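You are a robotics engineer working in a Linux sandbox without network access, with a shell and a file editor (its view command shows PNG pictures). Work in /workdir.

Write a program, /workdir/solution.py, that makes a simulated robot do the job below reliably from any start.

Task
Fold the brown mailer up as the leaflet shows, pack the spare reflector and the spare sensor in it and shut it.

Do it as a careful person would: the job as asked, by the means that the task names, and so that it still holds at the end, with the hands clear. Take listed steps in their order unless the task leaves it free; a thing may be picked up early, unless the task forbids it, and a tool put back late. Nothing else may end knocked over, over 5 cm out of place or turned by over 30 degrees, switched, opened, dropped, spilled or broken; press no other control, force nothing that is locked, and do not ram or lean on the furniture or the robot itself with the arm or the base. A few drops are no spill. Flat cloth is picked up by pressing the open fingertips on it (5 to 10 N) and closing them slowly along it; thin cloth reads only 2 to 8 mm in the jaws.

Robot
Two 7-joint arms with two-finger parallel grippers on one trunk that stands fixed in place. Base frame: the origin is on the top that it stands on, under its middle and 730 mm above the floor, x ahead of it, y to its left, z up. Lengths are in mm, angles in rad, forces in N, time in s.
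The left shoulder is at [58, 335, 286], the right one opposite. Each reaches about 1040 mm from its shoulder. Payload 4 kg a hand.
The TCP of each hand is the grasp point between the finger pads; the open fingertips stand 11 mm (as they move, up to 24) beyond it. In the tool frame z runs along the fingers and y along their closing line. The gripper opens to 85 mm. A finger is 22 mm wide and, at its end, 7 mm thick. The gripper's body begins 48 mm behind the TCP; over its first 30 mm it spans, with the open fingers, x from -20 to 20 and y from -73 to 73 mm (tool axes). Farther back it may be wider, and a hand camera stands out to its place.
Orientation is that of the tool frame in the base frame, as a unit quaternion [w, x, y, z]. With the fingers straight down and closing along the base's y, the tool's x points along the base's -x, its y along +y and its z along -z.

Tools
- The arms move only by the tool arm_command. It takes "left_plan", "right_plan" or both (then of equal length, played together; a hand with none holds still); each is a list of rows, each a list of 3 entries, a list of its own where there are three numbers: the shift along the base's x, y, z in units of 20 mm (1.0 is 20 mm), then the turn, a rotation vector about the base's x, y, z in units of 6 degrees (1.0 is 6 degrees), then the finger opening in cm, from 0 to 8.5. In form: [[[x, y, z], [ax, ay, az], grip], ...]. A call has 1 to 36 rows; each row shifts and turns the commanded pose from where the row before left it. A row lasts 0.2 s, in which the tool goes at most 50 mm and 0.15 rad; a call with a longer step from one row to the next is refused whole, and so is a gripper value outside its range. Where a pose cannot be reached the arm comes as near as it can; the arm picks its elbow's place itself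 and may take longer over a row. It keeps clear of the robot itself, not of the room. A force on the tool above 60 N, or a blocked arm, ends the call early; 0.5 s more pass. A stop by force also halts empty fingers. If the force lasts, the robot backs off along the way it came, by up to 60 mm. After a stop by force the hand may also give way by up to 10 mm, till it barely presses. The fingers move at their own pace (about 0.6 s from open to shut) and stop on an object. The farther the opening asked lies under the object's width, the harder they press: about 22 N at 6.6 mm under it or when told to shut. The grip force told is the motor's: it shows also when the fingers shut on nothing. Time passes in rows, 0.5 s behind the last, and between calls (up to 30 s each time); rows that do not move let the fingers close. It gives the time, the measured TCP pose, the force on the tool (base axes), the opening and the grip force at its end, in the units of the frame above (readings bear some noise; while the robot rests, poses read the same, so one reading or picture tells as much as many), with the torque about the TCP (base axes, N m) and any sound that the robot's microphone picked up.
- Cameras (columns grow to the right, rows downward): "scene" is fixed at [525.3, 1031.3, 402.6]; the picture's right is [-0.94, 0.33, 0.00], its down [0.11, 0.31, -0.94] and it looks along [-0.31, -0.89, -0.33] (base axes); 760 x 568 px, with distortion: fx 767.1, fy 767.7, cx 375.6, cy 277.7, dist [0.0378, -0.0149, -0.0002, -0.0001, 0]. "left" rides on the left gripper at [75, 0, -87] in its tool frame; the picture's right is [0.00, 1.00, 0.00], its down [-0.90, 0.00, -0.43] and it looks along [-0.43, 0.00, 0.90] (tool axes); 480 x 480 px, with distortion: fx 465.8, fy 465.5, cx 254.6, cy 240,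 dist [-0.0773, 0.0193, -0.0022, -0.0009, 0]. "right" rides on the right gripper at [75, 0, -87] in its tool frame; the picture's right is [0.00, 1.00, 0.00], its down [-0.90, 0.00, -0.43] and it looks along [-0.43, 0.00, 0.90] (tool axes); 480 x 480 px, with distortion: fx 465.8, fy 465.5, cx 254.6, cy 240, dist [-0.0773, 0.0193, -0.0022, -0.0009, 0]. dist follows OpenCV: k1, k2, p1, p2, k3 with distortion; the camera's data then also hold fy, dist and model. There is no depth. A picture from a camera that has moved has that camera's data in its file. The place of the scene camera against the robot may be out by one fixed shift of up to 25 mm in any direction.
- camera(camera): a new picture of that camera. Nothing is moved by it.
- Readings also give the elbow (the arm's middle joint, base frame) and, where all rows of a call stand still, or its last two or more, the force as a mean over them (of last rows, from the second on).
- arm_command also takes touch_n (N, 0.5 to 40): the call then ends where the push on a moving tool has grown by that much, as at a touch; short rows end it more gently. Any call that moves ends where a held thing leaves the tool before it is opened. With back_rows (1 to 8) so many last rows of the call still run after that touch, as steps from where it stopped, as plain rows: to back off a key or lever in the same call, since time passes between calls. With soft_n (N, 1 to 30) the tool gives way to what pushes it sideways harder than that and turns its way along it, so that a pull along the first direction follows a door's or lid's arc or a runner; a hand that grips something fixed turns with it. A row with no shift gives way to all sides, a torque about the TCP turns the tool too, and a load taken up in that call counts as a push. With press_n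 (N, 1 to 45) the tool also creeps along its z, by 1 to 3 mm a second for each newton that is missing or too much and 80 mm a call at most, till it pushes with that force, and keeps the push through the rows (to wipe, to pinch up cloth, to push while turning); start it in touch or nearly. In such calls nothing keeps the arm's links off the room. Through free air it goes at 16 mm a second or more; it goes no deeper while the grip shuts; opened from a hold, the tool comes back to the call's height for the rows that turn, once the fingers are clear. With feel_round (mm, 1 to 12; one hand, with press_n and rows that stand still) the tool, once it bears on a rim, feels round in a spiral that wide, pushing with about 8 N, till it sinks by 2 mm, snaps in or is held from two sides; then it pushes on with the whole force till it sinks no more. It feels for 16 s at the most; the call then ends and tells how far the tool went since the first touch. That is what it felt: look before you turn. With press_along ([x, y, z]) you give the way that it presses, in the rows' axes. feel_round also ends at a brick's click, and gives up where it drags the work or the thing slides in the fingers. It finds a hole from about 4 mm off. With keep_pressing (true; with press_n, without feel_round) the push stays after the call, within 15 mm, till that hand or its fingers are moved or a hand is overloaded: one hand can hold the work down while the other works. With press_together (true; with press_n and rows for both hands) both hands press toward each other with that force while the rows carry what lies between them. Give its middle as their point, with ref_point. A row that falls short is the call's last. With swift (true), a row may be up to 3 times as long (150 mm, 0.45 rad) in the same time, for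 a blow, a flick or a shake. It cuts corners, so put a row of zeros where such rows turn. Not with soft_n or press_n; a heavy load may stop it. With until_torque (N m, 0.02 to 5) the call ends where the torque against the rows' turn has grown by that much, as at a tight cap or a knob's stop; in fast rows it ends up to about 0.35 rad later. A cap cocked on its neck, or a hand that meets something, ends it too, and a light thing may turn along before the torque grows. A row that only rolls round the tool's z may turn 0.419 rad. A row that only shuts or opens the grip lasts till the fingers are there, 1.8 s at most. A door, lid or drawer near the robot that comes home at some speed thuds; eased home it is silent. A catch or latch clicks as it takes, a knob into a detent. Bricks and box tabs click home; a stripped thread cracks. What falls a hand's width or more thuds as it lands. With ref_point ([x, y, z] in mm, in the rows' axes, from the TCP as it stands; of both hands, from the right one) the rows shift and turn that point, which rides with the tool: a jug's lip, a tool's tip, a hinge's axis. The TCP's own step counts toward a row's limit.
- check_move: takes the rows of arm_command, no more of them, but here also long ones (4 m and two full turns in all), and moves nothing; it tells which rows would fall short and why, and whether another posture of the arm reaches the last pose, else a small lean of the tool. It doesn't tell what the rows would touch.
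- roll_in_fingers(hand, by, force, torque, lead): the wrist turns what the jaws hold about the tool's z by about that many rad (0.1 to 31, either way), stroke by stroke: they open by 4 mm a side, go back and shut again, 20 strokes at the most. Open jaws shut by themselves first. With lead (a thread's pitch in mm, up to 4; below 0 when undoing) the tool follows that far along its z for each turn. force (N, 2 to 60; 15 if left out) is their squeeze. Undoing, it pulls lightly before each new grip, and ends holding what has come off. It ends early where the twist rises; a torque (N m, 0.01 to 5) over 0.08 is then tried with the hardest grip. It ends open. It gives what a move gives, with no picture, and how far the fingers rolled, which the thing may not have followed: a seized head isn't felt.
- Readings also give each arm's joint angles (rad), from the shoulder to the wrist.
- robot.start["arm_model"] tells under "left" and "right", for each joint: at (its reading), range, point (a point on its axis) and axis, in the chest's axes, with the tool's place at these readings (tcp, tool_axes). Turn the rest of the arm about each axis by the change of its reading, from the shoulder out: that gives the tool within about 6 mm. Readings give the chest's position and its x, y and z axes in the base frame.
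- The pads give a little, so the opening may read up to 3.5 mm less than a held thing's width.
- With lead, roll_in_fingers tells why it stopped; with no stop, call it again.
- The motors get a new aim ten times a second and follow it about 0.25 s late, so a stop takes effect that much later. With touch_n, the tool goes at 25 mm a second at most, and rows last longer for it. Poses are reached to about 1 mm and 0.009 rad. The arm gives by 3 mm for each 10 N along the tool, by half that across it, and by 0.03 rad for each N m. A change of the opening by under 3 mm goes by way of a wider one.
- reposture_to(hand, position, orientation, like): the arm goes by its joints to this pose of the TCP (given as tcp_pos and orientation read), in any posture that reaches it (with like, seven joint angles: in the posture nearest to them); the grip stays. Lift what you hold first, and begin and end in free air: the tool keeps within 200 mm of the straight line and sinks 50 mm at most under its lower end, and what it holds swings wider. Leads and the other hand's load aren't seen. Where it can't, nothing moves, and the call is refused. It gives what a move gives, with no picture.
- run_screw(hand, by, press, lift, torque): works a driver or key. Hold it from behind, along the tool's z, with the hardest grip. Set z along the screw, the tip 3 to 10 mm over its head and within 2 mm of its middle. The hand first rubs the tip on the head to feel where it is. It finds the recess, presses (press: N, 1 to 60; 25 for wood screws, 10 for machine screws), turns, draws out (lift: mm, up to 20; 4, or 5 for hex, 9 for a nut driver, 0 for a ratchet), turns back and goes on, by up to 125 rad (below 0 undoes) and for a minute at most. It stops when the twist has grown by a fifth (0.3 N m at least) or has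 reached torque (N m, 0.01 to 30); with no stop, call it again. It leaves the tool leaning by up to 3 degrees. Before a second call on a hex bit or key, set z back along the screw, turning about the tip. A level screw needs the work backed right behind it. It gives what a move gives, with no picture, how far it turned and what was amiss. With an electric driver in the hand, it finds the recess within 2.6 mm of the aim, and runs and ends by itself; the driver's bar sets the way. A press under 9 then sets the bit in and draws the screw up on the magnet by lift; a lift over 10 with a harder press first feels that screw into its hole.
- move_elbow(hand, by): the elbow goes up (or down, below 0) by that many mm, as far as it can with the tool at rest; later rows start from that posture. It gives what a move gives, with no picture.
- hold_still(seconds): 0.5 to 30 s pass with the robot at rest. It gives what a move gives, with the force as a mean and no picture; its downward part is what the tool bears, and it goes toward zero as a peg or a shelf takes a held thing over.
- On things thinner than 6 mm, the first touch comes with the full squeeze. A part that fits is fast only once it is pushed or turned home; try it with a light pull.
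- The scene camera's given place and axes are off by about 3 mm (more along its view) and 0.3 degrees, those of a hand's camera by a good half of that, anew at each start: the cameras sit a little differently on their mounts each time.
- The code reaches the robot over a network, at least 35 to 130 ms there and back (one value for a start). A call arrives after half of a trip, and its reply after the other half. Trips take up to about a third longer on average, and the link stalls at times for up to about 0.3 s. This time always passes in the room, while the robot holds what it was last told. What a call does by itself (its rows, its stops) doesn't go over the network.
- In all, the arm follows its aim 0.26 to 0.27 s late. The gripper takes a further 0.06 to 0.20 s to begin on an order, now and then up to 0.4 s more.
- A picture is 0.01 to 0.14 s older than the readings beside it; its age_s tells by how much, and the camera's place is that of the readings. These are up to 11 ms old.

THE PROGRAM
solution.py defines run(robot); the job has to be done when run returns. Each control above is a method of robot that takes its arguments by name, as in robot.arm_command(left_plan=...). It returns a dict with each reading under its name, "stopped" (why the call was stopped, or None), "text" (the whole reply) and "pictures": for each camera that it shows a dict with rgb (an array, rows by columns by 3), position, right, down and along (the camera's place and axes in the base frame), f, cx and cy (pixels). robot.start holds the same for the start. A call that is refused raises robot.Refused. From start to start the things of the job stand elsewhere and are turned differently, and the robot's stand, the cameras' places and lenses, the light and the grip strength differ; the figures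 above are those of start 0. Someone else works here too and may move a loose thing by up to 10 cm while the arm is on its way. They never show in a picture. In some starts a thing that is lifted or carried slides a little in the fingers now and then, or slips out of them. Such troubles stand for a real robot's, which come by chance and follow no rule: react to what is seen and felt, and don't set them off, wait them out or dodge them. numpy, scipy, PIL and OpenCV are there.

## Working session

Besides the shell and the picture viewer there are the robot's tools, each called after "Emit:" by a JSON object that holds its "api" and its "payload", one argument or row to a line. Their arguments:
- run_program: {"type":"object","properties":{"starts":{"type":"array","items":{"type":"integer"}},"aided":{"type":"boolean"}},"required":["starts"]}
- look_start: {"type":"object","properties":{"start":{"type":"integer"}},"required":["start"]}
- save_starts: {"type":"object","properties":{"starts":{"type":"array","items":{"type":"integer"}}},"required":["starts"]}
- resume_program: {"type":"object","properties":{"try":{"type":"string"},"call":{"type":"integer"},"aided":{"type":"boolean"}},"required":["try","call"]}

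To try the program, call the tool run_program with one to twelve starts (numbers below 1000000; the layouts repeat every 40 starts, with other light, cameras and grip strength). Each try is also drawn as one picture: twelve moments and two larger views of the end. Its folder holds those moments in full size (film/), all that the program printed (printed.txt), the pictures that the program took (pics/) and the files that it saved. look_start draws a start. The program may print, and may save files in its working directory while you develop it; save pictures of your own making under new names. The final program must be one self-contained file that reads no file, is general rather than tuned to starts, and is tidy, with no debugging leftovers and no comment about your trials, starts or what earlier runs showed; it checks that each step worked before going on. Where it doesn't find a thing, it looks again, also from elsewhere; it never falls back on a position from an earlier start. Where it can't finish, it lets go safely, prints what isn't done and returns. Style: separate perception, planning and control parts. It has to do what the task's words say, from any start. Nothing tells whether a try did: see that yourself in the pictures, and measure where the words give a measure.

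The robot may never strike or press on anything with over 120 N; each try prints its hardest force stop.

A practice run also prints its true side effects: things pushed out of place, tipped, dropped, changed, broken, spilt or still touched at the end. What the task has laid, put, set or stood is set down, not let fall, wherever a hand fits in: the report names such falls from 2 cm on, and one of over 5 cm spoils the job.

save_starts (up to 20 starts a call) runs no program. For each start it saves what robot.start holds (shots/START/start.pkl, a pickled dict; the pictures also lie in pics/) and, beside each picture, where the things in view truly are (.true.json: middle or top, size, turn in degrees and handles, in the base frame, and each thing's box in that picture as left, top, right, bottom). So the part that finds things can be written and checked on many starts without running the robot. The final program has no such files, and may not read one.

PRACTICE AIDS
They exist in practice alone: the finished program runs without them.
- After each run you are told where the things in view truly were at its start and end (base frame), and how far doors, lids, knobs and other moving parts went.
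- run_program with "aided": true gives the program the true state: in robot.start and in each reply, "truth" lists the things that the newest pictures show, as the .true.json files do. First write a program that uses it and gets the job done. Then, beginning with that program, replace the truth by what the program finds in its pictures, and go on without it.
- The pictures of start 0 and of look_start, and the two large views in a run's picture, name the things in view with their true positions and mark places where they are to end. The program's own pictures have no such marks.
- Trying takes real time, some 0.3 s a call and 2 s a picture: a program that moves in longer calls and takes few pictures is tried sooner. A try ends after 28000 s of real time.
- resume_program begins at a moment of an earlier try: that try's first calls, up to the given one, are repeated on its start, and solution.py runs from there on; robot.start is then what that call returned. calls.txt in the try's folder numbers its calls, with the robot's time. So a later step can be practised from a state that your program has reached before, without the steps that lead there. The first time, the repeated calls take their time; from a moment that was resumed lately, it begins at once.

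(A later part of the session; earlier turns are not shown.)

```bash
cd /workdir && cat src/a_head.py src/a_model.py src/c_plan.py
```

```text
"""Fold the flat brown mailer, pack the reflector and the sensor in it and shut it.

Parts: geometry (hand and mailer models), perception, control, planning, and the job's steps.
Lengths are in mm and angles in degrees. The mailer's own frame has u along its front wall,
v from the front wall toward the lid and z up; side +1 is the side of +u.
"""
from itertools import islice, product

import cv2
import numpy as np
from scipy.spatial.transform import Rotation

# ------------------------------------------------------------------------------------------
# Geometry
# ------------------------------------------------------------------------------------------

X, Y, UP = np.eye(3)
HANDS = ("left", "right")
HAND = {1: "left", -1: "right"}
SIDE = {"left": 1, "right": -1}
SHOULDER = {"left": np.array([60., 330., 286.]), "right": np.array([60., -330., 286.])}
UPPER_ARM, FOREARM, WRIST_BACK = 420.8, 314.4, 309.5
NEAREST, FARTHEST, MOST_BEND = 264, 715, 110
OPEN = 85


def vec(*values):
    return np.array(values, float)


def unit(a):
    return a / np.linalg.norm(a)


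def sin(angle):
    return np.sin(np.radians(angle))


def cos(angle):
    return np.cos(np.radians(angle))


def wrap(angle):
    return (angle + 180) % 360 - 180


def bearing(a):
    return np.degrees(np.arctan2(a[1], a[0]))


def heading(angle):
    return vec(cos(angle), sin(angle), 0)


def turn(axis, angle=1.0):
    """The rotation by |axis| * angle degrees about axis."""
    return cv2.Rodrigues(np.radians(angle) * np.asarray(axis, float))[0]


def turn_vector(rotation):
    return np.degrees(Rotation.from_matrix(rotation).as_rotvec())


def tool_frame(z, x):
    z = unit(z)
    x = unit(x - z * (x @ z))
    return np.column_stack([x, np.cross(z, x), z])


def tool(azimuth, forward=0.0, left=0.0):
    """Fingers down, the camera's side toward azimuth, the wrist leaning toward +x and +y."""
    return turn(vec(-left, forward, 0)) @ tool_frame(-UP, heading(azimuth))


def tool_angles(rotation):
    """The azimuth and the lean (a turn vector) of a tool frame."""
    axis = np.cross(-UP, rotation[:, 2])
    size = np.linalg.norm(axis)
    lean = axis * np.degrees(np.arctan2(size, -rotation[2, 2])) / max(size, 1e-9)
    return bearing(turn(-lean) @ rotation[:, 0]), lean


def wrist_from_shoulder(hand, position, rotation):
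    return position - WRIST_BACK * rotation[:, 2] - SHOULDER[hand]


def wrist_bend(hand, position, rotation):
    """The angle between the forearm and the fingers, with the elbow up."""
    wrist = wrist_from_shoulder(hand, position, rotation)
    reach = np.linalg.norm(wrist)
    along = np.clip((reach ** 2 + FOREARM ** 2 - UPPER_ARM ** 2) / (2 * reach * FOREARM), -1, 1)
    ahead, _, up = tool_frame(wrist, UP).T[[2, 1, 0]]
    return np.degrees(np.arccos((along * ahead - np.sqrt(1 - along ** 2) * up) @ rotation[:, 2]))


def tip_length(opening):
    """How far the fingertips stand beyond the TCP."""
    return np.sqrt(57.5 ** 2 - (opening / 2 - 5.5) ** 2) - 33


def tip_corners(opening, fingers=(1, -1)):
    """Corners of the fingertips in tool axes, from the point midway between the tips."""
    profile = ((10.5, 0.5, 0), (10.5, 6.5, 0), (11, 0, -1), (11, 7, -1), (8, 13, -6.5))
    return np.array([(k * x, f * (opening / 2 + y), z) for f in fingers for k in (1, -1) for x, y, z in profile])


def finger_parts(opening):
    """Convex bodies, in tool axes, that cover the two fingers and their links."""
    half, tip = opening / 2, tip_length(opening)
    pad = ((11, half, tip), (11, half + 8, tip), (8, half + 14, tip - 6), (11, half, tip - 40), (13, half + 21, tip - 40))
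    links = ((18, half - 2, tip - 40), (16, half + 24, tip - 38), (16, half + 40, tip - 52), (20, 8, -55), (20, 70, -55))
    return [np.array([(k * x, finger * y, z) for k in (1, -1) for x, y, z in part])
            for finger in (1, -1) for part in (pad, links)]


def tips_at(point, rotation, opening):
    """The waypoint that has the point midway between the fingertips."""
    return point - rotation[:, 2] * tip_length(opening), rotation, opening


def tips_against(point, direction, rotation, opening=0):
    """The waypoint at which the fingertips, coming along direction, just touch the plane through point."""
    lead = (tip_corners(opening) @ rotation.T @ direction).max()
    return tips_at(point - lead * direction, rotation, opening)


def tips_on(point, rotation, opening=0):
    return tips_against(point, -UP, rotation, opening)


def with_grip(waypoint, opening):
    return waypoint[0], waypoint[1], opening


def shifted(waypoint, shift):
    return waypoint[0] + shift, waypoint[1], waypoint[2]


def drawn_back(waypoint, distance):
    return shifted(waypoint, -distance * waypoint[1][:, 2])


def mirrored(half):
    return half + [(-u, v) for u, v in half[::-1]]


def blank_panels():
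    """For each panel: its parent, a point and the axis of its crease, and its outline on the flat blank."""
    panels = {
        "base": (None, (0, 0), (1, 0), mirrored([(108, -66.5), (108, 66.5)])),
        "front": ("base", (0, -66.5), (-1, 0), mirrored([(105.5, -129.5), (105.5, -66.5)])),
        "back": ("base", (0, 66.5), (1, 0), mirrored([(105.5, 66.5), (105.5, 129.5)])),
        "lid": ("back", (0, 129.5), (1, 0), mirrored([(97.5, 129.5), (97.5, 259.5)])),
        "tuck": ("lid", (0, 259.5), (1, 0), mirrored([(92.5, 259.5), (92.5, 298), (87, 310), (75, 315.5)])),
    }
    ear = [(104.5, 69.5), (163, 69.5), (167, 73.5), (167, 111.5), (142, 125), (104.5, 127.5)]
    wing = [(96.5, 131), (104, 132.5), (116, 138.5), (126, 148.5), (138, 165.5), (151, 186), (151, 233), (96.5, 252.5)]
    for side in (1, -1):
        for name, parent, crease, outline in (
                ("back ear", "back", 104.5, ear),
                ("front ear", "front", 104.5, [(u, -v) for u, v in ear[::-1]]),
                ("outer", "base", 108, [(108, -66.5), (114, -68), (171, -68), (171, 68), (114, 68), (108, 66.5)]),
                ("top", ("outer", side), 171, [(171, -64), (178, -64), (178, 64), (171, 64)]),
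                ("inner", ("top", side), 178, [(178, -64), (239, -61), (239, 61), (178, 64)]),
                ("wing", "lid", 96.5, wing)):
            panels[name, side] = parent, (side * crease, 0), (0, -side), [(side * u, v) for u, v in outline][::side]
    return {name: (parent, vec(*point, CARD / 2), vec(*axis, 0), np.array([(u, v, CARD / 2) for u, v in outline]))
            for name, (parent, point, axis, outline) in panels.items()}


CARD = 3.0
PANELS = blank_panels()


class Mailer:
    """Where the mailer's base lies ("x", "y", "yaw"), and by how much each panel is folded."""

    def __init__(self, values):
        self.values = {**dict.fromkeys(list(PANELS)[1:], 0.0), **values}
        self.origin = vec(self["x"], self["y"], 0)
        self.frame = turn(UP, self["yaw"])
        self.u, self.v = self.frame[:, 0], self.frame[:, 1]

    def __getitem__(self, name):
        return self.values[name]

    def changed(self, values):
        return Mailer({**self.values, **values})

    def point(self, u, v, z):
        return self.origin + self.frame @ vec(u, v, z)

    def tool(self, azimuth, forward=0.0, left=0.0):
        """A tool frame as tool() gives it, with the front wall's side taken for +x."""
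        return turn(UP, self["yaw"] - 90) @ tool(azimuth, forward, left)

    def placements(self):
        """For each panel, the rotation and shift that take it from the flat blank to its place."""
        placed = {"base": (self.frame, self.origin)}
        for name, (parent, point, axis, _) in list(PANELS.items())[1:]:
            rotation, shift = placed[parent]
            fold = turn(axis, self[name])
            placed[name] = rotation @ fold, shift + rotation @ (point - fold @ point)
        return placed

    def outlines(self):
        return {name: PANELS[name][3] @ rotation.T + shift for name, (rotation, shift) in self.placements().items()}

    def slabs(self):
        """For each panel, the corners of its lower face and then those of its upper face."""
        return {name: np.vstack([PANELS[name][3] + k * CARD / 2 * UP for k in (-1, 1)]) @ rotation.T + shift
                for name, (rotation, shift) in self.placements().items()}

    def inside(self):
        """The corners of the space that the packed items take."""
        return np.array([self.point(*corner) for corner in product((-85, 85), (-45, 55), (0, 25))])


class Item:
    """A spare part: a block of that size whose middle stands over centre, its length along yaw."""

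    SIZES = {"reflector": (80, 51, 17), "sensor": (68, 41, 21)}

    def __init__(self, name, centre, yaw):
        self.name, self.centre, self.yaw = name, vec(centre[0], centre[1], 0), yaw
        self.length, self.width, self.height = self.SIZES[name]

    def outline(self, margin=0.0, height=0.0):
        along = heading(self.yaw) * (self.length / 2 + margin)
        across = heading(self.yaw + 90) * (self.width / 2 + margin)
        return self.centre + height * UP + np.array([along + across, across - along, -along - across, along - across])


# ------------------------------------------------------------------------------------------
# Planning
# ------------------------------------------------------------------------------------------

WORK_PLACE = {"x": 280.0, "y": 0.0, "yaw": 90.0}
SLIDE = 100


def eased(hand, waypoint):
    """The waypoint, shifted level toward or from the shoulder till the arm is at ease there."""
    point, rotation, opening = waypoint
    wrist = wrist_from_shoulder(hand, point, rotation)
    outward = heading(bearing(wrist))
    point = point + max(np.sqrt(max(NEAREST ** 2 - wrist[2] ** 2, 0)) - wrist @ outward, 0) * outward
    for _ in range(30):
        if np.linalg.norm(wrist_from_shoulder(hand, point, rotation)) > FARTHEST or wrist_bend(hand, point, rotation) > MOST_BEND:
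            point = point - 8 * outward
    return point, rotation, opening


def free_route(hand, start, goal, height=0, wound=0.0):
    """Waypoints up, over at that height or above, and down to goal. They turn the way that the last joint,
    wound as far as given, allows, and keep within the arm's reach."""
    (p0, r0, _), (p1, r1, opening) = start, goal
    height = max(p0[2], p1[2], height)
    (az0, lean0), (az1, lean1) = tool_angles(r0), tool_angles(r1)
    out0, out1 = (bearing(wrist_from_shoulder(hand, p, r)) for p, r in ((p0, r0), (p1, r1)))
    twist = wrap(az1 - out1) - (wound + wrap(az0 - out0 - wound)) + out1 - out0
    path = []
    for k in np.linspace(0, 1, int(max(abs(twist) / 33, np.linalg.norm((p1 - p0)[:2]) / 130)) + 2):
        point, rotation = vec(*(p0 + k * (p1 - p0))[:2], height), turn(lean0 + k * (lean1 - lean0)) @ tool(az0 + k * twist)
        path.append(eased(hand, (point, rotation, opening if k else start[2])))
    return path + [goal]


def upright_posture(hand, waypoint):
    """Rough joint angles (rad) for a waypoint, with the elbow up."""
    out = bearing(wrist_from_shoulder(hand, *waypoint[:2]))
    twist = wrap(tool_angles(waypoint[1])[0] - out)
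    return np.radians([-SIDE[hand] * out, 15, 0, 100, 0, 65, -SIDE[hand] * twist]).tolist()


def within_reach(hand, waypoint):
    wrist = wrist_from_shoulder(hand, *waypoint[:2])
    twist = wrap(tool_angles(waypoint[1])[0] - bearing(wrist))
    return NEAREST - 1 <= np.linalg.norm(wrist) <= FARTHEST and abs(twist) <= 150 and abs(bearing(wrist)) < 125


def hand_balls(waypoint):
    """Balls (x, y, z, radius) that cover the fingers, the gripper, its camera and the wrist."""
    position, rotation, opening = waypoint
    balls = [(0, k * y, z, radius) for k in (1, -1) for y, z, radius in
             ((opening / 2 + 4, 8, 11), (opening / 2 + 8, -16, 13), (opening / 2 + 18, -42, 15), (58, -75, 15))]
    balls += [(0, 0, -z, 44) for z in range(110, 340, 45)]
    balls += [(82, 0, -97, 22), (58, 28, -152, 28), (58, -28, -152, 28), (-40, 0, -100, 20)]
    balls = np.array(balls, float)
    balls[:, :3] = balls[:, :3] @ rotation.T + position
    return balls


def gap(balls, others):
    distances = np.linalg.norm(balls[:, None, :3] - others[:, :3], axis=2)
    return (distances - balls[:, None, 3] - others[:, 3]).min()


def robot_balls():
    """Balls that cover the two arms' columns and the mast between them."""
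    balls = [(x, y, z, 48 if z < 220 else 68) for x, y, _ in SHOULDER.values() for z in range(10, 320, 30)]
    balls += [(0, 0, 20, 52), (25, 0, 70, 40)] + [(-0.125 * z, 0, z, 32) for z in range(70, 700, 35)]
    return np.array(balls, float)


def obstacle_balls(mailer, items=()):
    """Balls on the robot's fixed parts, on what stands up of the mailer, and on these items."""
    points = [outline.mean(0) + k * (point - outline.mean(0)) for outline in mailer.outlines().values()
              for a, b in zip(outline, np.roll(outline, -1, 0))
              for point in np.linspace(a, b, int(np.linalg.norm(b - a) // 25) + 2) for k in (1, 0.6, 0.2)]
    balls = [(*point, 3) for point in points if point[2] > 8]
    balls += [(*(item.centre + 10 * UP + k * item.length * heading(item.yaw)), item.width / 2)
              for item in items for k in (-0.3, 0, 0.3)]
    return np.vstack([robot_balls(), *balls])


class Crease:
    """A point on a crease whose panel lies along flat and folds toward rise; paths for shut fingers on it."""

    def __init__(self, point, flat, rise=UP):
        self.point, self.flat, self.rise = point, flat, rise

    def along(self, angle):
        return self.flat * cos(angle) + self.rise * sin(angle)

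    def at(self, angle, radius):
        return self.point + radius * self.along(angle)

    def push(self, rotation, angle, radius):
        """The fingertips on the panel's outer face."""
        inward = self.along(angle + 90)
        return tips_against(self.at(angle, radius) - inward * CARD / 2, inward, rotation)

    def sweep(self, rotation, angles, radius):
        return [self.push(rotation, angle, radius) for angle in angles]

    def beside(self, rotation, distance, height):
        """The fingertips that far from the crease and that high above the bench."""
        return tips_on(vec(*(self.point + distance * self.flat)[:2], height), rotation)

    def prop(self, rotation, angle, length, bite=0, under=20):
        """The fingers' side against the free edge of the rising panel."""
        return self.beside(rotation, length * cos(angle) + CARD / 2 * sin(angle) + 13 - bite,
                           max(1.5, CARD / 2 + length * sin(angle) - under))


def front_crease(mailer, u):
    return Crease(mailer.point(u, -66.5, CARD / 2), -mailer.v)


def front_pinch(mailer, u, azimuth):
    """The way in to the raised front wall, ending with the wall pinched."""
    crease, rotation = front_crease(mailer, u), mailer.tool(azimuth, 20)
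    path = [tips_at(crease.at(angle, 38), rotation, opening) for angle, opening in ((48, 60), (58, 40), (66, 20), (70, 0))]
    return [drawn_back(path[0], 35)] + path


def carried(waypoint, mailer, goal):
    """The waypoint of a hand that holds the mailer, once the mailer has come to goal."""
    rotation = goal.frame @ mailer.frame.T
    return goal.origin + rotation @ (waypoint[0] - mailer.origin), rotation @ waypoint[1], waypoint[2]


def plan_handles(mailer, goal):
    """Ways to raise the front wall and carry the blank to goal by it, the best first. Each gives the lifting
    hand's side, its place along the wall, its azimuth and its lean, and the place and frame of the pinning hand."""
    fixed, options = robot_balls(), []
    for side, u, azimuth, lean in product((1, -1), (40, -40, 70, -70), (-90, 90), (0, 10, 20)):
        crease, rotation = front_crease(mailer, side * u), mailer.tool(side * azimuth, lean)
        pinch = front_pinch(mailer, side * u, side * azimuth)[-1]
        poses = [crease.prop(rotation, 0, 75), crease.prop(rotation, 80, 63), pinch]
        if not all(within_reach(HAND[side], pose) for pose in poses + [carried(pinch, mailer, goal)]):
            continue
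        lifter = np.vstack([hand_balls(pose) for pose in poses])
        if gap(lifter, fixed) < 12:
            continue
        for pin_u, pin_v, pin_azimuth, pin_lean in product((-40, -10, -80), (35, 15), (180, -78, 0), (0, 12)):
            place, frame = (side * (u + pin_u), pin_v, CARD), (side * pin_azimuth, pin_lean)
            pin = tips_on(mailer.point(*place), mailer.tool(*frame), OPEN)
            if abs(place[0]) > 110 or not within_reach(HAND[-side], pin):
                continue
            room = min(gap(hand_balls(pin), fixed), gap(hand_balls(pin), lifter))
            if room > 10:
                cost = (lean + pin_lean + abs(u - 40) / 8 + abs(pin_u + 40) / 10 + (azimuth > 0) * 5
                        + (pin_azimuth != 180) * 6 + max(0, 30 - room) - side)
                options.append((cost, side, side * u, side * azimuth, lean, place, frame))
    return [option[1:] for option in sorted(options, key=lambda option: option[0])]


def between(mailer, goal, share):
    values = {name: mailer[name] + share * (goal[name] - mailer[name]) for name in ("x", "y")}
    return mailer.changed({**values, "yaw": mailer["yaw"] + share * wrap(goal["yaw"] - mailer["yaw"])})


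def work_area(stations):
    """How far each cell lies from all that the flat blank sweeps on its way through the stations and from
    where the fingers work round it at the last."""
    flat = [Mailer({name: station[name] for name in WORK_PLACE}) for station in stations]
    flat.append(flat[-1].changed({"x": flat[-1]["x"] + SLIDE}))
    swept = [outline for a, b in zip(flat, flat[1:]) for share in np.linspace(0, 1, 12)
             for outline in between(a, b, share).outlines().values()]
    swept.append([flat[-2].point(u, v, 0) for u, v in ((268, -20), (268, 45), (195, 120), (-195, 120), (-268, 45), (-268, -20))])
    return cv2.distanceTransform(1 - BENCH.fill(swept), cv2.DIST_L2, 5) * BENCH.cell


def room_for(item, distances):
    """The least of the distances under the item."""
    under = BENCH.fill([item.outline()]) > 0
    return distances[under].min() if under.any() else 0.0


class Grasp:
    """A hand's hold on an item: across its width, the wrist leaning along its length toward the camera.
    The hand may come skewed, offset along the item, or aside, so that the closing fingers slide the item."""

    def __init__(self, hand, item, half_turn, lean, skew=0, offset=0, aside=0):
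        self.hand, self.item, self.half_turn, self.lean = hand, item, half_turn, lean
        self.skew, self.offset, self.aside = skew, offset, aside

    def pose(self, centre, azimuth, opening):
        """The waypoint for the item standing at centre with its length along azimuth."""
        rotation = turn(UP, azimuth) @ tool(0, self.lean)
        point = centre + self.offset * heading(azimuth) + 3 * UP + 6 * rotation[:, 2] * (1, 1, 0)
        return with_grip(tips_on(point, rotation, self.item.width), opening)

    def pick(self):
        azimuth = self.item.yaw + self.half_turn
        opening = min(OPEN, self.item.width + 26 + 2 * abs(self.aside))
        return self.pose(self.item.centre + self.aside * heading(azimuth + 90), azimuth + self.skew, opening)

    def hover(self):
        return drawn_back(self.pick(), 70)

    def put(self, centre, azimuth):
        return self.pose(centre, azimuth, self.item.width - 8)


def plan_grasps(item, obstacles, bench, leans):
    """Holds on the item that the hands can take, the best first."""
    options, spare = [], (OPEN - item.width) / 2 - 5
    for hand, half_turn, lean, skew, offset, aside in product(HANDS, (0, 180), leans, (0, 12, -12, 22, -22), (0, 15),
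                                                              (0, spare, -spare)):
        grasp = Grasp(hand, item, half_turn, lean, skew, offset, aside)
        pick = grasp.pick()
        if abs(aside) + abs(skew) > spare + 12 or not all(within_reach(hand, pose) for pose in (pick, grasp.hover(), shifted(pick, 35 * UP))):
            continue
        balls = hand_balls(pick)
        room = gap(balls, obstacles)
        if room > 5:
            columns, rows = np.clip(BENCH.cells(balls).astype(int), 0, np.array(bench.shape[::-1]) - 1).T
            awkward = abs(lean) * (2 if lean < 0 else 1) + 2.5 * abs(skew) + offset + 1.5 * abs(aside)
            across = max(0, -SIDE[hand] * item.centre[1])
            options.append((awkward + across / 4 + 2 * (~bench[rows, columns]).sum() + 2 * max(0, 25 - room), grasp))
    return [grasp for _, grasp in sorted(options, key=lambda option: option[0])]


def plan_spots(item, free, work, side):
    """Places on that side of the work place where the item can wait, its length pointing ahead; the best first."""
    wanted = vec(265, work["y"] + side * 320, 0)
    spots = [Item(item.name, (x, work["y"] + side * y), 0) for x in range(190, 420, 15) for y in range(230, 560, 15)]
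    spots = [spot for spot in spots if room_for(spot, free) > 18]
    return sorted(spots, key=lambda spot: np.linalg.norm(spot.centre - wanted))


def way_to_spot(grasp, spot, height=35):
    """The way of the lifted item from where it lies to above the spot."""
    start = shifted(with_grip(grasp.pick(), grasp.item.width - 8), height * UP)
    return free_route(grasp.hand, start, shifted(grasp.put(spot.centre, spot.yaw), height * UP))[:-1]


def slot_in(mailer, item, side):
    return mailer.point(side * (60 - 0.55 * item.width), 5, CARD)


def way_to_slot(grasp, mailer, side):
    """The way of the lifted item: low to the mailer's side, then over the side wall to above its slot."""
    azimuth, near = mailer["yaw"] - 90, np.sign((grasp.item.centre - mailer.origin) @ mailer.u)
    gate = Item(grasp.item.name, mailer.point(near * 215, -12, 0), azimuth)
    low, slot = way_to_spot(grasp, gate), grasp.put(slot_in(mailer, grasp.item, side), azimuth)
    over = shifted(slot, 84 * UP)
    high = (vec(*low[-1][0][:2], over[0][2]), *over[1:])
    return low + [high, shifted(over, -8 * mailer.v), over]


def way_is_free(hand, way, obstacles):
    return all(within_reach(hand, pose) and gap(hand_balls(pose), obstacles) > 5 for pose in way)
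```

```bash
cd /workdir && cat src/c_control.py
```

```text
# ------------------------------------------------------------------------------------------
# Control
# ------------------------------------------------------------------------------------------


class StepFailed(Exception):
    """A step did not come out as it should."""


class Arms:
    """Takes the hands through waypoints (position, rotation, opening); None keeps an entry as it is."""

    ROWS = 36
    CRUISE = 150

    def __init__(self, robot):
        self.robot = robot
        self.reply = robot.start
        self.aim = {hand: self.pose(hand) for hand in HANDS}
        self.grip = {hand: float(np.clip(self.opening(hand), 0, OPEN)) for hand in HANDS}
        self.clicks = 0
        dbg_note(robot.start)  #DBG

    def pose(self, hand):
        w, x, y, z = self.reply[hand + "_orientation"]
        return vec(*self.reply[hand + "_tcp_pos"]), Rotation.from_quat([x, y, z, w]).as_matrix()

    def force(self, hand):
        return vec(*self.reply[hand + "_contact_force"])

    def opening(self, hand):
        return self.reply[hand + "_opening"]

    def swing(self, hand):
        """How far the elbow stands outward of the upright plane through the shoulder and the wrist."""
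        outward = heading(bearing(wrist_from_shoulder(hand, *self.pose(hand))) + SIDE[hand] * 90)
        return (self.reply[hand + "_elbow"] - SHOULDER[hand]) @ outward

    def here(self, hand):
        return (*self.aim[hand], self.grip[hand])

    def picture(self, camera):
        reply = self.robot.camera(camera=camera)
        dbg_note(reply, camera)  #DBG
        return reply["pictures"][camera]

    def _rows(self, paths, speed, spin):
        """Rows for each hand, the waypoint that each row leads to, and the waypoints filled in."""
        rows, filled, owner = {hand: [] for hand in paths}, {hand: [] for hand in paths}, []
        for i in range(max(map(len, paths.values()))):
            steps = {}
            for hand, path in paths.items():
                last = filled[hand][-1] if i else self.here(hand)
                new = [old if entry is None else entry for entry, old in zip(path[min(i, len(path) - 1)], last)]
                filled[hand].append(new)
                steps[hand] = new[0] - last[0], turn_vector(new[1] @ last[1].T), new[2]
            count = int(max(1, *(np.ceil(max(np.linalg.norm(shift) / speed, np.linalg.norm(twist) / spin))
                                 for shift, twist, _ in steps.values())))
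            for hand, (shift, twist, opening) in steps.items():
                rows[hand] += [[(shift / count / 20).tolist(), (twist / count / 6).tolist(), opening / 10]] * count
            owner += [i] * count
        return rows, owner, filled

    def move(self, paths, speed=45, spin=8, carrying=False, **options):
        """Plays the paths together, at speed mm and spin degrees a row. Tells whether they ran to their end."""
        rows, owner, filled = self._rows(paths, speed, spin)
        for first in range(0, len(owner), self.ROWS):
            plans = {hand + "_plan": rows[hand][first:first + self.ROWS] for hand in paths}
            self.reply = self.robot.arm_command(**plans, **options)
            self.clicks += sum(line.count("click") for line in self.reply["text"].split("\n") if "heard" in line)
            stopped, short = self.reply["stopped"], "out of reach" in self.reply["text"]
            dbg_note(self.reply)  #DBG
            if stopped or short:
                break
        dbg_move(self, filled)  #DBG
        for hand in paths:
            self.aim[hand] = self.pose(hand) if stopped or short else tuple(filled[hand][-1][:2])
            self.grip[hand] = filled[hand][-1][2]
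        if stopped and "left the tool" in stopped and not carrying:
            row = first + int(stopped.split("row ")[1].split()[0].strip(":")) - 1
            rest = owner[min(row, len(owner) - 1)]
            return self.move({hand: filled[hand][rest:] for hand in paths}, speed, spin, **options)
        return not stopped and not short

    def follow(self, hand, path, speed=45, spin=8, **options):
        return self.move({hand: path}, speed, spin, **options)

    def feel(self, hand, shift, force, speed=5):
        """Goes straight on by shift, or till the tool meets that force. Returns how far it went."""
        (position, rotation), length = self.aim[hand], np.linalg.norm(shift)
        if self.follow(hand, [(position + shift, None, None)], speed, carrying=True, touch_n=force):
            return length
        gone = (self.pose(hand)[0] - position) @ shift / length
        if "row's line" in (self.reply["stopped"] or ""):
            self.aim[hand] = position + gone * shift / length, rotation
        return gone

    def trouble(self):
        return self.reply["stopped"] or "out of reach"

    def route(self, hand, goal, height=CRUISE):
        wound = -SIDE[hand] * np.degrees(self.reply[hand + "_joint angles"][6])
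        return free_route(hand, self.here(hand), goal, height, wound)

    def routes(self, goals, height=CRUISE):
        """Routes of equal length for these hands, so that they come down together."""
        paths = {hand: self.route(hand, goal, height) for hand, goal in goals.items()}
        length = max(map(len, paths.values()))
        for path in paths.values():
            path[-1:-1] = [path[-2]] * (length - len(path))
        return paths

    def travel(self, goals, height=CRUISE):
        """Goes through free air to a waypoint for each hand, and comes to rest there. What the readings then
        show of a lasting offset is taken into the aim."""
        def go():
            return self.move({hand: path + path[-1:] * 3 for hand, path in self.routes(goals, height).items()}, spin=8.4)

        if not go():
            for hand in [hand for hand in goals if f"{hand} hand out of reach" in self.reply["text"]]:
                self.reposture(hand, goals[hand])
            if self.reply["stopped"] or not go():
                raise StepFailed(f"a hand did not get to its place ({self.trouble()})")
        for hand in goals:
            self.aim[hand] = 0.7 * self.aim[hand][0] + 0.3 * self.pose(hand)[0], self.aim[hand][1]

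    def reposture(self, hand, goal, height=330):
        """Brings the arm by its joints, high over the bench, into a plain posture above goal."""
        start, goal = (eased(hand, shifted(pose, max(0, height - pose[0][2]) * UP)) for pose in (self.here(hand), goal))
        self.follow(hand, [start])
        x, y, z, w = Rotation.from_matrix(goal[1]).as_quat()
        self.reply = self.robot.reposture_to(hand=hand, position=goal[0].tolist(), orientation=[w, x, y, z],
                                             like=upright_posture(hand, goal))
        dbg_note(self.reply); dbg("REPOSTURE", hand, self.pose(hand)[0], self.reply["stopped"])  #DBG
        self.aim[hand] = self.pose(hand)

    def reaches(self, paths):
        """Asks the robot whether the hands can go along these paths together."""
        rows, _, _ = self._rows(paths, 1000, 90)
        try:
            reply = self.robot.check_move(**{hand + "_plan": rows[hand] for hand in paths})
        except self.robot.Refused:
            return False
        NCALL[0] += 1; dbg("check", *paths, reply["text"][:200])  #DBG
        return "short" not in reply["text"]
```

```bash
cd /workdir && sed -n 1,330p src/e_job.py
```

```text
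# ------------------------------------------------------------------------------------------
# The job
# ------------------------------------------------------------------------------------------

SIDES = (1, -1)
LOOKS = {"front": (150, -85, 250, 0, 16, 0), "above": (140, -120, 390, 0, 10, 0), "side": (175, -75, 190, 55, 9, 12)}
SURVEY = ((300, 240, -90), (380, 150, 0), (300, 240, 90))


def require(condition, trouble):
    if not condition:
        raise StepFailed(trouble)


def still(rows, opening=None):
    return [(None, None, opening)] * rows


class Worker:
    """What all the steps share: the arms, the eyes, and what is known of the things."""

    def __init__(self, robot):
        self.arms = Arms(robot)
        self.eyes = Eyes(self.arms)
        self.mailer = self.bench = self.held = None
        self.work = Mailer(WORK_PLACE)
        self.items = {}

    def glance(self, sides, doubts=None, shift=0):
        """Brings what is known of the mailer up to date, from where these hands are. doubts gives the folds
        that may have changed, with what is expected of them."""
        views, expected = [self.eyes.view(HAND[side]) for side in sides], self.mailer.changed(doubts or {})
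        dbg_track(expected, doubts, shift, len(views), self.eyes)  #DBG
        seen = track_mailer(views, expected, doubts or (), shift)
        if mismatch(views, seen) > 0.02:
            again = track_mailer(views, expected, doubts or (), 110)
            seen = min((seen, again), key=lambda mailer: mismatch(views, mailer))
        seen = dbg_seen(seen, mismatch(views, seen), doubts)  #DBG
        self.mailer = seen
        require(mismatch(views, seen) < 0.2, "the mailer does not look as it should")

    def look_pose(self, side, where="front"):
        """A place for looking at the mailer: over a front corner, from higher up, or from the side."""
        u, v, z, azimuth, forward, outward = LOOKS[where]
        rotation = self.mailer.tool(side * azimuth, forward, side * outward)
        return eased(HAND[side], (self.mailer.point(side * u, v, z), rotation, OPEN))

    def look(self, sides, doubts=None, shift=0, where="front"):
        self.arms.travel({HAND[side]: self.look_pose(side, where) for side in sides})
        self.glance(sides, doubts, shift)

    def follow(self, hand, path, speed=45, **options):
        require(self.arms.follow(hand, path, speed, **options), f"the {hand} hand was stopped ({self.arms.trouble()})")

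    def both(self, path_of, speed=45, **options):
        done = self.arms.move({HAND[side]: path_of(side) for side in SIDES}, speed, **options)
        require(done, f"the hands were stopped ({self.arms.trouble()})")

    def pin(self, hand, place, frame, force=28):
        """Presses the blank on the bench with the open fingers."""
        point, rotation = self.mailer.point(*place), self.mailer.tool(*frame)
        self.arms.travel({hand: tips_on(point + 8 * UP, rotation, OPEN)})
        self.follow(hand, [tips_on(point - 11 * UP, rotation, OPEN)], 5)
        pressure = self.arms.force(hand)[2]
        require(pressure > 12, "the pinning hand does not bear on the blank")
        if pressure < force - 4:
            self.follow(hand, [tips_on(point - min(22, 1 + 10 * force / pressure) * UP, rotation, OPEN)], 4)

    def require_pinch(self, hand, what, thickness=CARD):
        require(abs(self.arms.opening(hand) - thickness) < 2 + thickness / 6, f"the {hand} hand missed the {what}")

    def let_go(self, hand, opening=40):
        pose = with_grip(self.arms.here(hand), opening)
        self.arms.follow(hand, [pose] * 3 + [shifted(drawn_back(pose, 45), 15 * UP)])

    def hands_off(self):
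        """Sets down what is carried, lets go and lifts both hands clear."""
        if self.held:
            hand, self.held = self.held.hand, None
            self.arms.feel(hand, -self.arms.here(hand)[0][2] * UP, 4)
            self.let_go(hand, min(OPEN, self.arms.opening(hand) + 12))
        for hand in HANDS:
            if 1.5 < self.arms.opening(hand) < 14:
                self.let_go(hand, 30)
            position, rotation, _ = self.arms.here(hand)
            if position[2] < 200:
                self.arms.follow(hand, [(vec(*position[:2], 200), rotation, None)], 25)

    def attempt(self, step, arguments, folds, tries=3):
        """Does a step. After a failure it takes the hands off, looks at these folds and begins the step anew."""
        for number in range(tries):
            try:
                if number:
                    self.hands_off()
                if number and folds:
                    self.look(SIDES, {name: self.mailer[name] for name in folds}, 40, "above")
                return step(*arguments)
            except (StepFailed, self.arms.robot.Refused) as trouble:
                print(f"{step.__name__.replace('_', ' ')}: {trouble}")
                dbg("FAILED", step.__name__, trouble)  #DBG
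        raise StepFailed


class Surveyor(Worker):
    """Finds the things."""

    def views_from(self, places, height=400):
        """A view from each hand at its (x, y, azimuth)."""
        self.arms.travel({hand: eased(hand, (vec(x, y, height), tool(azimuth), OPEN))
                          for hand, (x, y, azimuth) in places.items()})
        return [self.eyes.view(hand) for hand in places]

    def overview(self):
        return [view for x, y, azimuth in SURVEY
                for view in self.views_from({HAND[side]: (x, side * y, side * azimuth) for side in SIDES})]

    def survey(self):
        views = self.overview()
        mailer, share = search_blank(views)
        require(share > 0.4, "the flat mailer is not to be seen")
        self.mailer = self.eyes.calibrate(views, mailer)
        dbg_seen(self.mailer, mismatch(views, self.mailer), None); dbg(self.eyes.mounts, self.eyes.gains)  #DBG
        require(mismatch(views, self.mailer) < 0.1, "the views of the flat mailer do not agree")
        self.bench = bench_map(views, self.mailer)
        for name in Item.SIZES:
            self.find(name, views)

    def find(self, name, views=()):
        """Finds an item: in these views, else from above its last place, else all over the bench."""
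        item, sure = search_item(views, name, self.bench)
        guess = item or self.items.get(name)
        if sure < 0.5 and guess:
            side = 1 if guess.centre[1] > 0 else -1
            self.stand_by(HAND[-side])
            for ahead, azimuth in ((80, 0), (20, -side * 50)):
                x, y = max(guess.centre[0] + ahead, 310), guess.centre[1] - side * 50
                closer = self.views_from({HAND[side]: (x, y, azimuth)}, 330)
                item, sure = max((item, sure), search_item(closer, name, self.bench), key=lambda found: found[1])
                if sure >= 0.5:
                    break
        if item is None:
            wide = self.views_from({HAND[side]: (330, side * 320, -side * 35) for side in SIDES})
            item, sure = search_item(wide + self.overview(), name, self.bench)
        require(item, f"the {name} is not to be seen")
        dbg_item(item, sure)  #DBG
        self.items[name] = item

    def stand_by(self, hand):
        place = vec(350, SIDE[hand] * 320, 300)
        if np.linalg.norm(self.arms.here(hand)[0] - place) > 30:
            self.arms.travel({hand: (place, tool(0), None)})


class Packer(Surveyor):
    """Moves the two items."""

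    def obstacles(self, name):
        return obstacle_balls(self.mailer, [item for other, item in self.items.items() if other != name])

    def plan_packing(self, item, mailer, side):
        """A hold by the near hand in which the item can go straight into the mailer, and the way there."""
        obstacles = obstacle_balls(mailer)
        for grasp in plan_grasps(item, obstacles, self.bench, range(10, 37, 4)):
            if grasp.skew == grasp.offset == grasp.aside == 0 and SIDE[grasp.hand] * (item.centre[1] - mailer["y"]) > 0:
                way = way_to_slot(grasp, mailer, side)
                if way_is_free(grasp.hand, way, obstacles):
                    yield grasp, way

    def plan_parking(self, item, stations):
        """A hold in which the item can go to a free spot beside the work place, and the way there."""
        ground = self.bench & (BENCH.fill([other.outline(25) for other in self.items.values() if other.name != item.name]) == 0)
        ground = ground | (BENCH.fill([item.outline(25)]) > 0)
        free = cv2.distanceTransform(ground.astype(np.uint8), cv2.DIST_L2, 5) * BENCH.cell
        free, obstacles = np.minimum(free, work_area(stations)), self.obstacles(item.name)
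        spots = {hand: plan_spots(item, free, self.work, SIDE[hand])[:40] for hand in HANDS}
        for grasp in plan_grasps(item, obstacles, self.bench, range(-18, 55, 6))[:80]:
            for spot in spots[grasp.hand]:
                way = way_to_spot(grasp, spot)
                if way_is_free(grasp.hand, way, obstacles):
                    yield grasp, way
                    break

    def approach(self, name, plans):
        """Brings a hand over the item by the first plan that the robot can carry out, and looks closely."""
        item = self.items[name]
        for grasp, way in islice(plans(item), 40):
            self.stand_by(HAND[-SIDE[grasp.hand]])
            if self.arms.reaches({grasp.hand: self.arms.route(grasp.hand, grasp.hover(), 220) + [grasp.pick()] + way}):
                break
            dbg("  no:", grasp.hand, grasp.half_turn, grasp.lean, grasp.skew, grasp.offset, grasp.aside, grasp.pick()[0])  #DBG
        else:
            raise StepFailed(f"no hand can take the {name}")
        dbg("grasp", name, grasp.hand, grasp.half_turn, grasp.lean, grasp.skew, grasp.offset, grasp.aside, way[-1][0])  #DBG
        self.arms.travel({grasp.hand: grasp.hover()}, 220)
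        view = self.eyes.view(grasp.hand)
        sharpness, seen = fit_outline(view, item, 22, item.yaw + np.arange(-12, 13))
        coloured, _ = judge_item(view, seen)
        dbg_item(seen, sharpness, coloured)  #DBG
        if sharpness < 0.5 or coloured < 0.1:
            self.arms.follow(grasp.hand, [drawn_back(grasp.hover(), 90)] * 4)
            self.find(name, [view, self.eyes.view(grasp.hand)])
            return None
        self.items[name] = grasp.item = seen
        return grasp, way

    def transfer(self, name, plans):
        """Picks the item up, carries it along the planned way and sets it down."""
        for _ in range(3):
            ready = self.approach(name, plans)
            if ready:
                break
        require(ready, f"the {name} is not where it was seen")
        grasp, way = ready
        hand, width = grasp.hand, grasp.item.width
        self.follow(hand, [grasp.hover(), drawn_back(grasp.pick(), 36)], 20)
        require(self.arms.feel(hand, 36 * grasp.pick()[1][:, 2], 6) > 33, f"the fingers touched something above the {name}")
        self.follow(hand, still(5, width - 8))
        if abs(self.arms.opening(hand) - width) > 4:
            self.let_go(hand, width + 26)
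            raise StepFailed(f"the fingers missed the {name}")
        self.held = grasp
        lifted = shifted(self.arms.here(hand), 35 * UP)
        arrived = self.arms.follow(hand, [lifted] + way[1:] + still(2), 30, spin=6, carrying=True)
        drop = way[-1][0][2] - grasp.pick()[0][2]
        left = drop - self.arms.feel(hand, -(drop + 3) * UP, 3, 4) if arrived else drop
        if self.arms.opening(hand) < width - 5:
            self.held = None
            self.items[name] = Item(name, self.arms.pose(hand)[0], grasp.item.yaw)
            raise StepFailed(f"the {name} slipped out of the fingers")
        require(left < 12, f"the hand with the {name} was stopped ({self.arms.trouble()})")
        self.held = None
        pose = with_grip(self.arms.here(hand), width + 10)
        self.follow(hand, [pose] * 4 + [shifted(drawn_back(pose, 25), 10 * UP), shifted(drawn_back(pose, 70), 50 * UP)]
                    + still(3), 30)
        self.items[name] = Item(name, pose[0] + 15 * pose[1][:, 2], tool_angles(pose[1])[0])
        view = self.eyes.view(hand)
        sharpness, seen = fit_outline(view, self.items[name], 20, self.items[name].yaw + np.arange(-10, 11))
        dbg_item(seen, sharpness, *judge_item(view, seen))  #DBG
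        require(sharpness > 0.45 and judge_item(view, seen)[0] > 0.1, f"the {name} is not where it was set down")
        self.items[name] = seen

    def with_search(self, name, step):
        """Does step; if it fails, the item is looked for before the next attempt."""
        try:
            step()
        except StepFailed:
            self.hands_off()
            self.find(name)
            raise

    def clear_away(self, name):
        """Moves the item aside if it lies where the mailer is to be folded."""
        item, stations = self.items[name], [self.mailer, self.work]
        if room_for(item, work_area(stations)) < 10 or abs(item.centre[1] - self.work["y"]) < 255:
            self.with_search(name, lambda: self.transfer(name, lambda item: self.plan_parking(item, stations)))

    def is_packed(self, name):
        corners = (self.items[name].outline() - self.mailer.origin) @ self.mailer.frame
        return abs(corners[:, 0]).max() < 92 and abs(corners[:, 1] - 6).max() < 61

    def pack(self, name):
        others = [self.items[other] for other in self.items if other != name and self.is_packed(other)]
        offset = (others[0] if others else self.items[name]).centre - self.mailer.origin
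        side = np.sign(offset @ self.mailer.u) * (-1 if others else 1)

        def step():
            if not any(self.plan_packing(self.items[name], self.mailer, side)):
                self.transfer(name, lambda item: self.plan_parking(item, [self.mailer]))
            self.transfer(name, lambda item: self.plan_packing(item, self.mailer, side))
            require(self.is_packed(name), f"the {name} does not lie well inside")

        if not self.is_packed(name):
            self.with_search(name, step)


class Folder(Surveyor):
    """Folds the blank up into an open box."""

    def raise_edge(self, hand, rotation, crease, length, bite=13):
        """Lifts a flat panel by its edge: first a little by friction, then from below to nearly upright."""
        def at(distance, z):
            return crease.beside(rotation, distance + 7, z)

        self.arms.travel({hand: at(length + 7, 5)}, 130)
        self.follow(hand, [at(length + beyond, -3) for beyond in (7, 7, 3 - bite)], 4)
        self.follow(hand, [at(length * cos(angle) - depth, length * sin(angle) - 3)
                           for angle, depth in ((7, bite), (15, bite), (30, min(bite, 11)), (42, min(bite, 11)))], 4)
        self.follow(hand, [at(length + 3, 22), at(length + 16, 14), at(length + 16, 2)], 12)
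        stations = ((10, 8, 12), (20, 8, 12), (32, 8, 14), (45, 6, 17), (57, 3, 20), (68, 0, 20), (80, 0, 20))
        self.follow(hand, [crease.prop(rotation, angle, length, *rest) for angle, *rest in stations], 12)

    def ease_back(self, hand, rotation, crease, length):
        self.follow(hand, [crease.prop(rotation, angle, length + 3) for angle in (68, 55, 40, 20)], 12)

    def at_work_place(self):
        return np.linalg.norm(self.mailer.origin - self.work.origin) < 15 and abs(wrap(self.mailer["yaw"] - 90)) < 5

    def fetch_blank(self):
        """Raises the front wall and carries the blank by it to the work place. Returns the side of the hand."""
        for side, u, azimuth, lean, place, frame in plan_handles(self.mailer, self.work)[:15]:
            hand, rotation = HAND[side], self.mailer.tool(azimuth, lean)
            goals = {hand: front_crease(self.mailer, u).prop(rotation, 80, 63),
                     HAND[-side]: tips_on(self.mailer.point(*place), self.mailer.tool(*frame), OPEN)}
            if self.arms.reaches(self.arms.routes(goals)):
                break
        else:
            raise StepFailed("the hands cannot get at the front wall")
        dbg("handle", side, u, azimuth, lean, place, frame)  #DBG
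        self.arms.travel({hand: self.look_pose(side), HAND[-side]: shifted(goals[HAND[-side]], 180 * UP)})
        self.pin(HAND[-side], place, frame, 42)
        expected = self.mailer
        self.glance([side])
        require(np.linalg.norm(self.mailer.point(*place) - expected.point(*place)) < 20, "the blank has been moved")
        if self.mailer["front"] < 28:
            self.raise_edge(hand, rotation, front_crease(self.mailer, u), 63, bite=17)
            self.ease_back(hand, rotation, front_crease(self.mailer, u), 63)
            self.look([side], {"front": 36})
            require(self.mailer["front"] > 25, "the front wall did not rise")
        path = front_pinch(self.mailer, u, azimuth)
        self.arms.travel({hand: path[0]})
        self.follow(hand, path[1:] + still(3), 8)
        self.require_pinch(hand, "front wall")
        self.arms.travel({HAND[-side]: (self.work.point(-side * 120, 40, 160), self.work.tool(180), None)})
        self.arms.follow(hand, [carried(path[-1], self.mailer, self.work)] + still(2), 9, spin=1.8)
        self.mailer = self.mailer.changed(WORK_PLACE)
        self.require_pinch(hand, "front wall")
        return side

    def fold_front_wall(self):
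```

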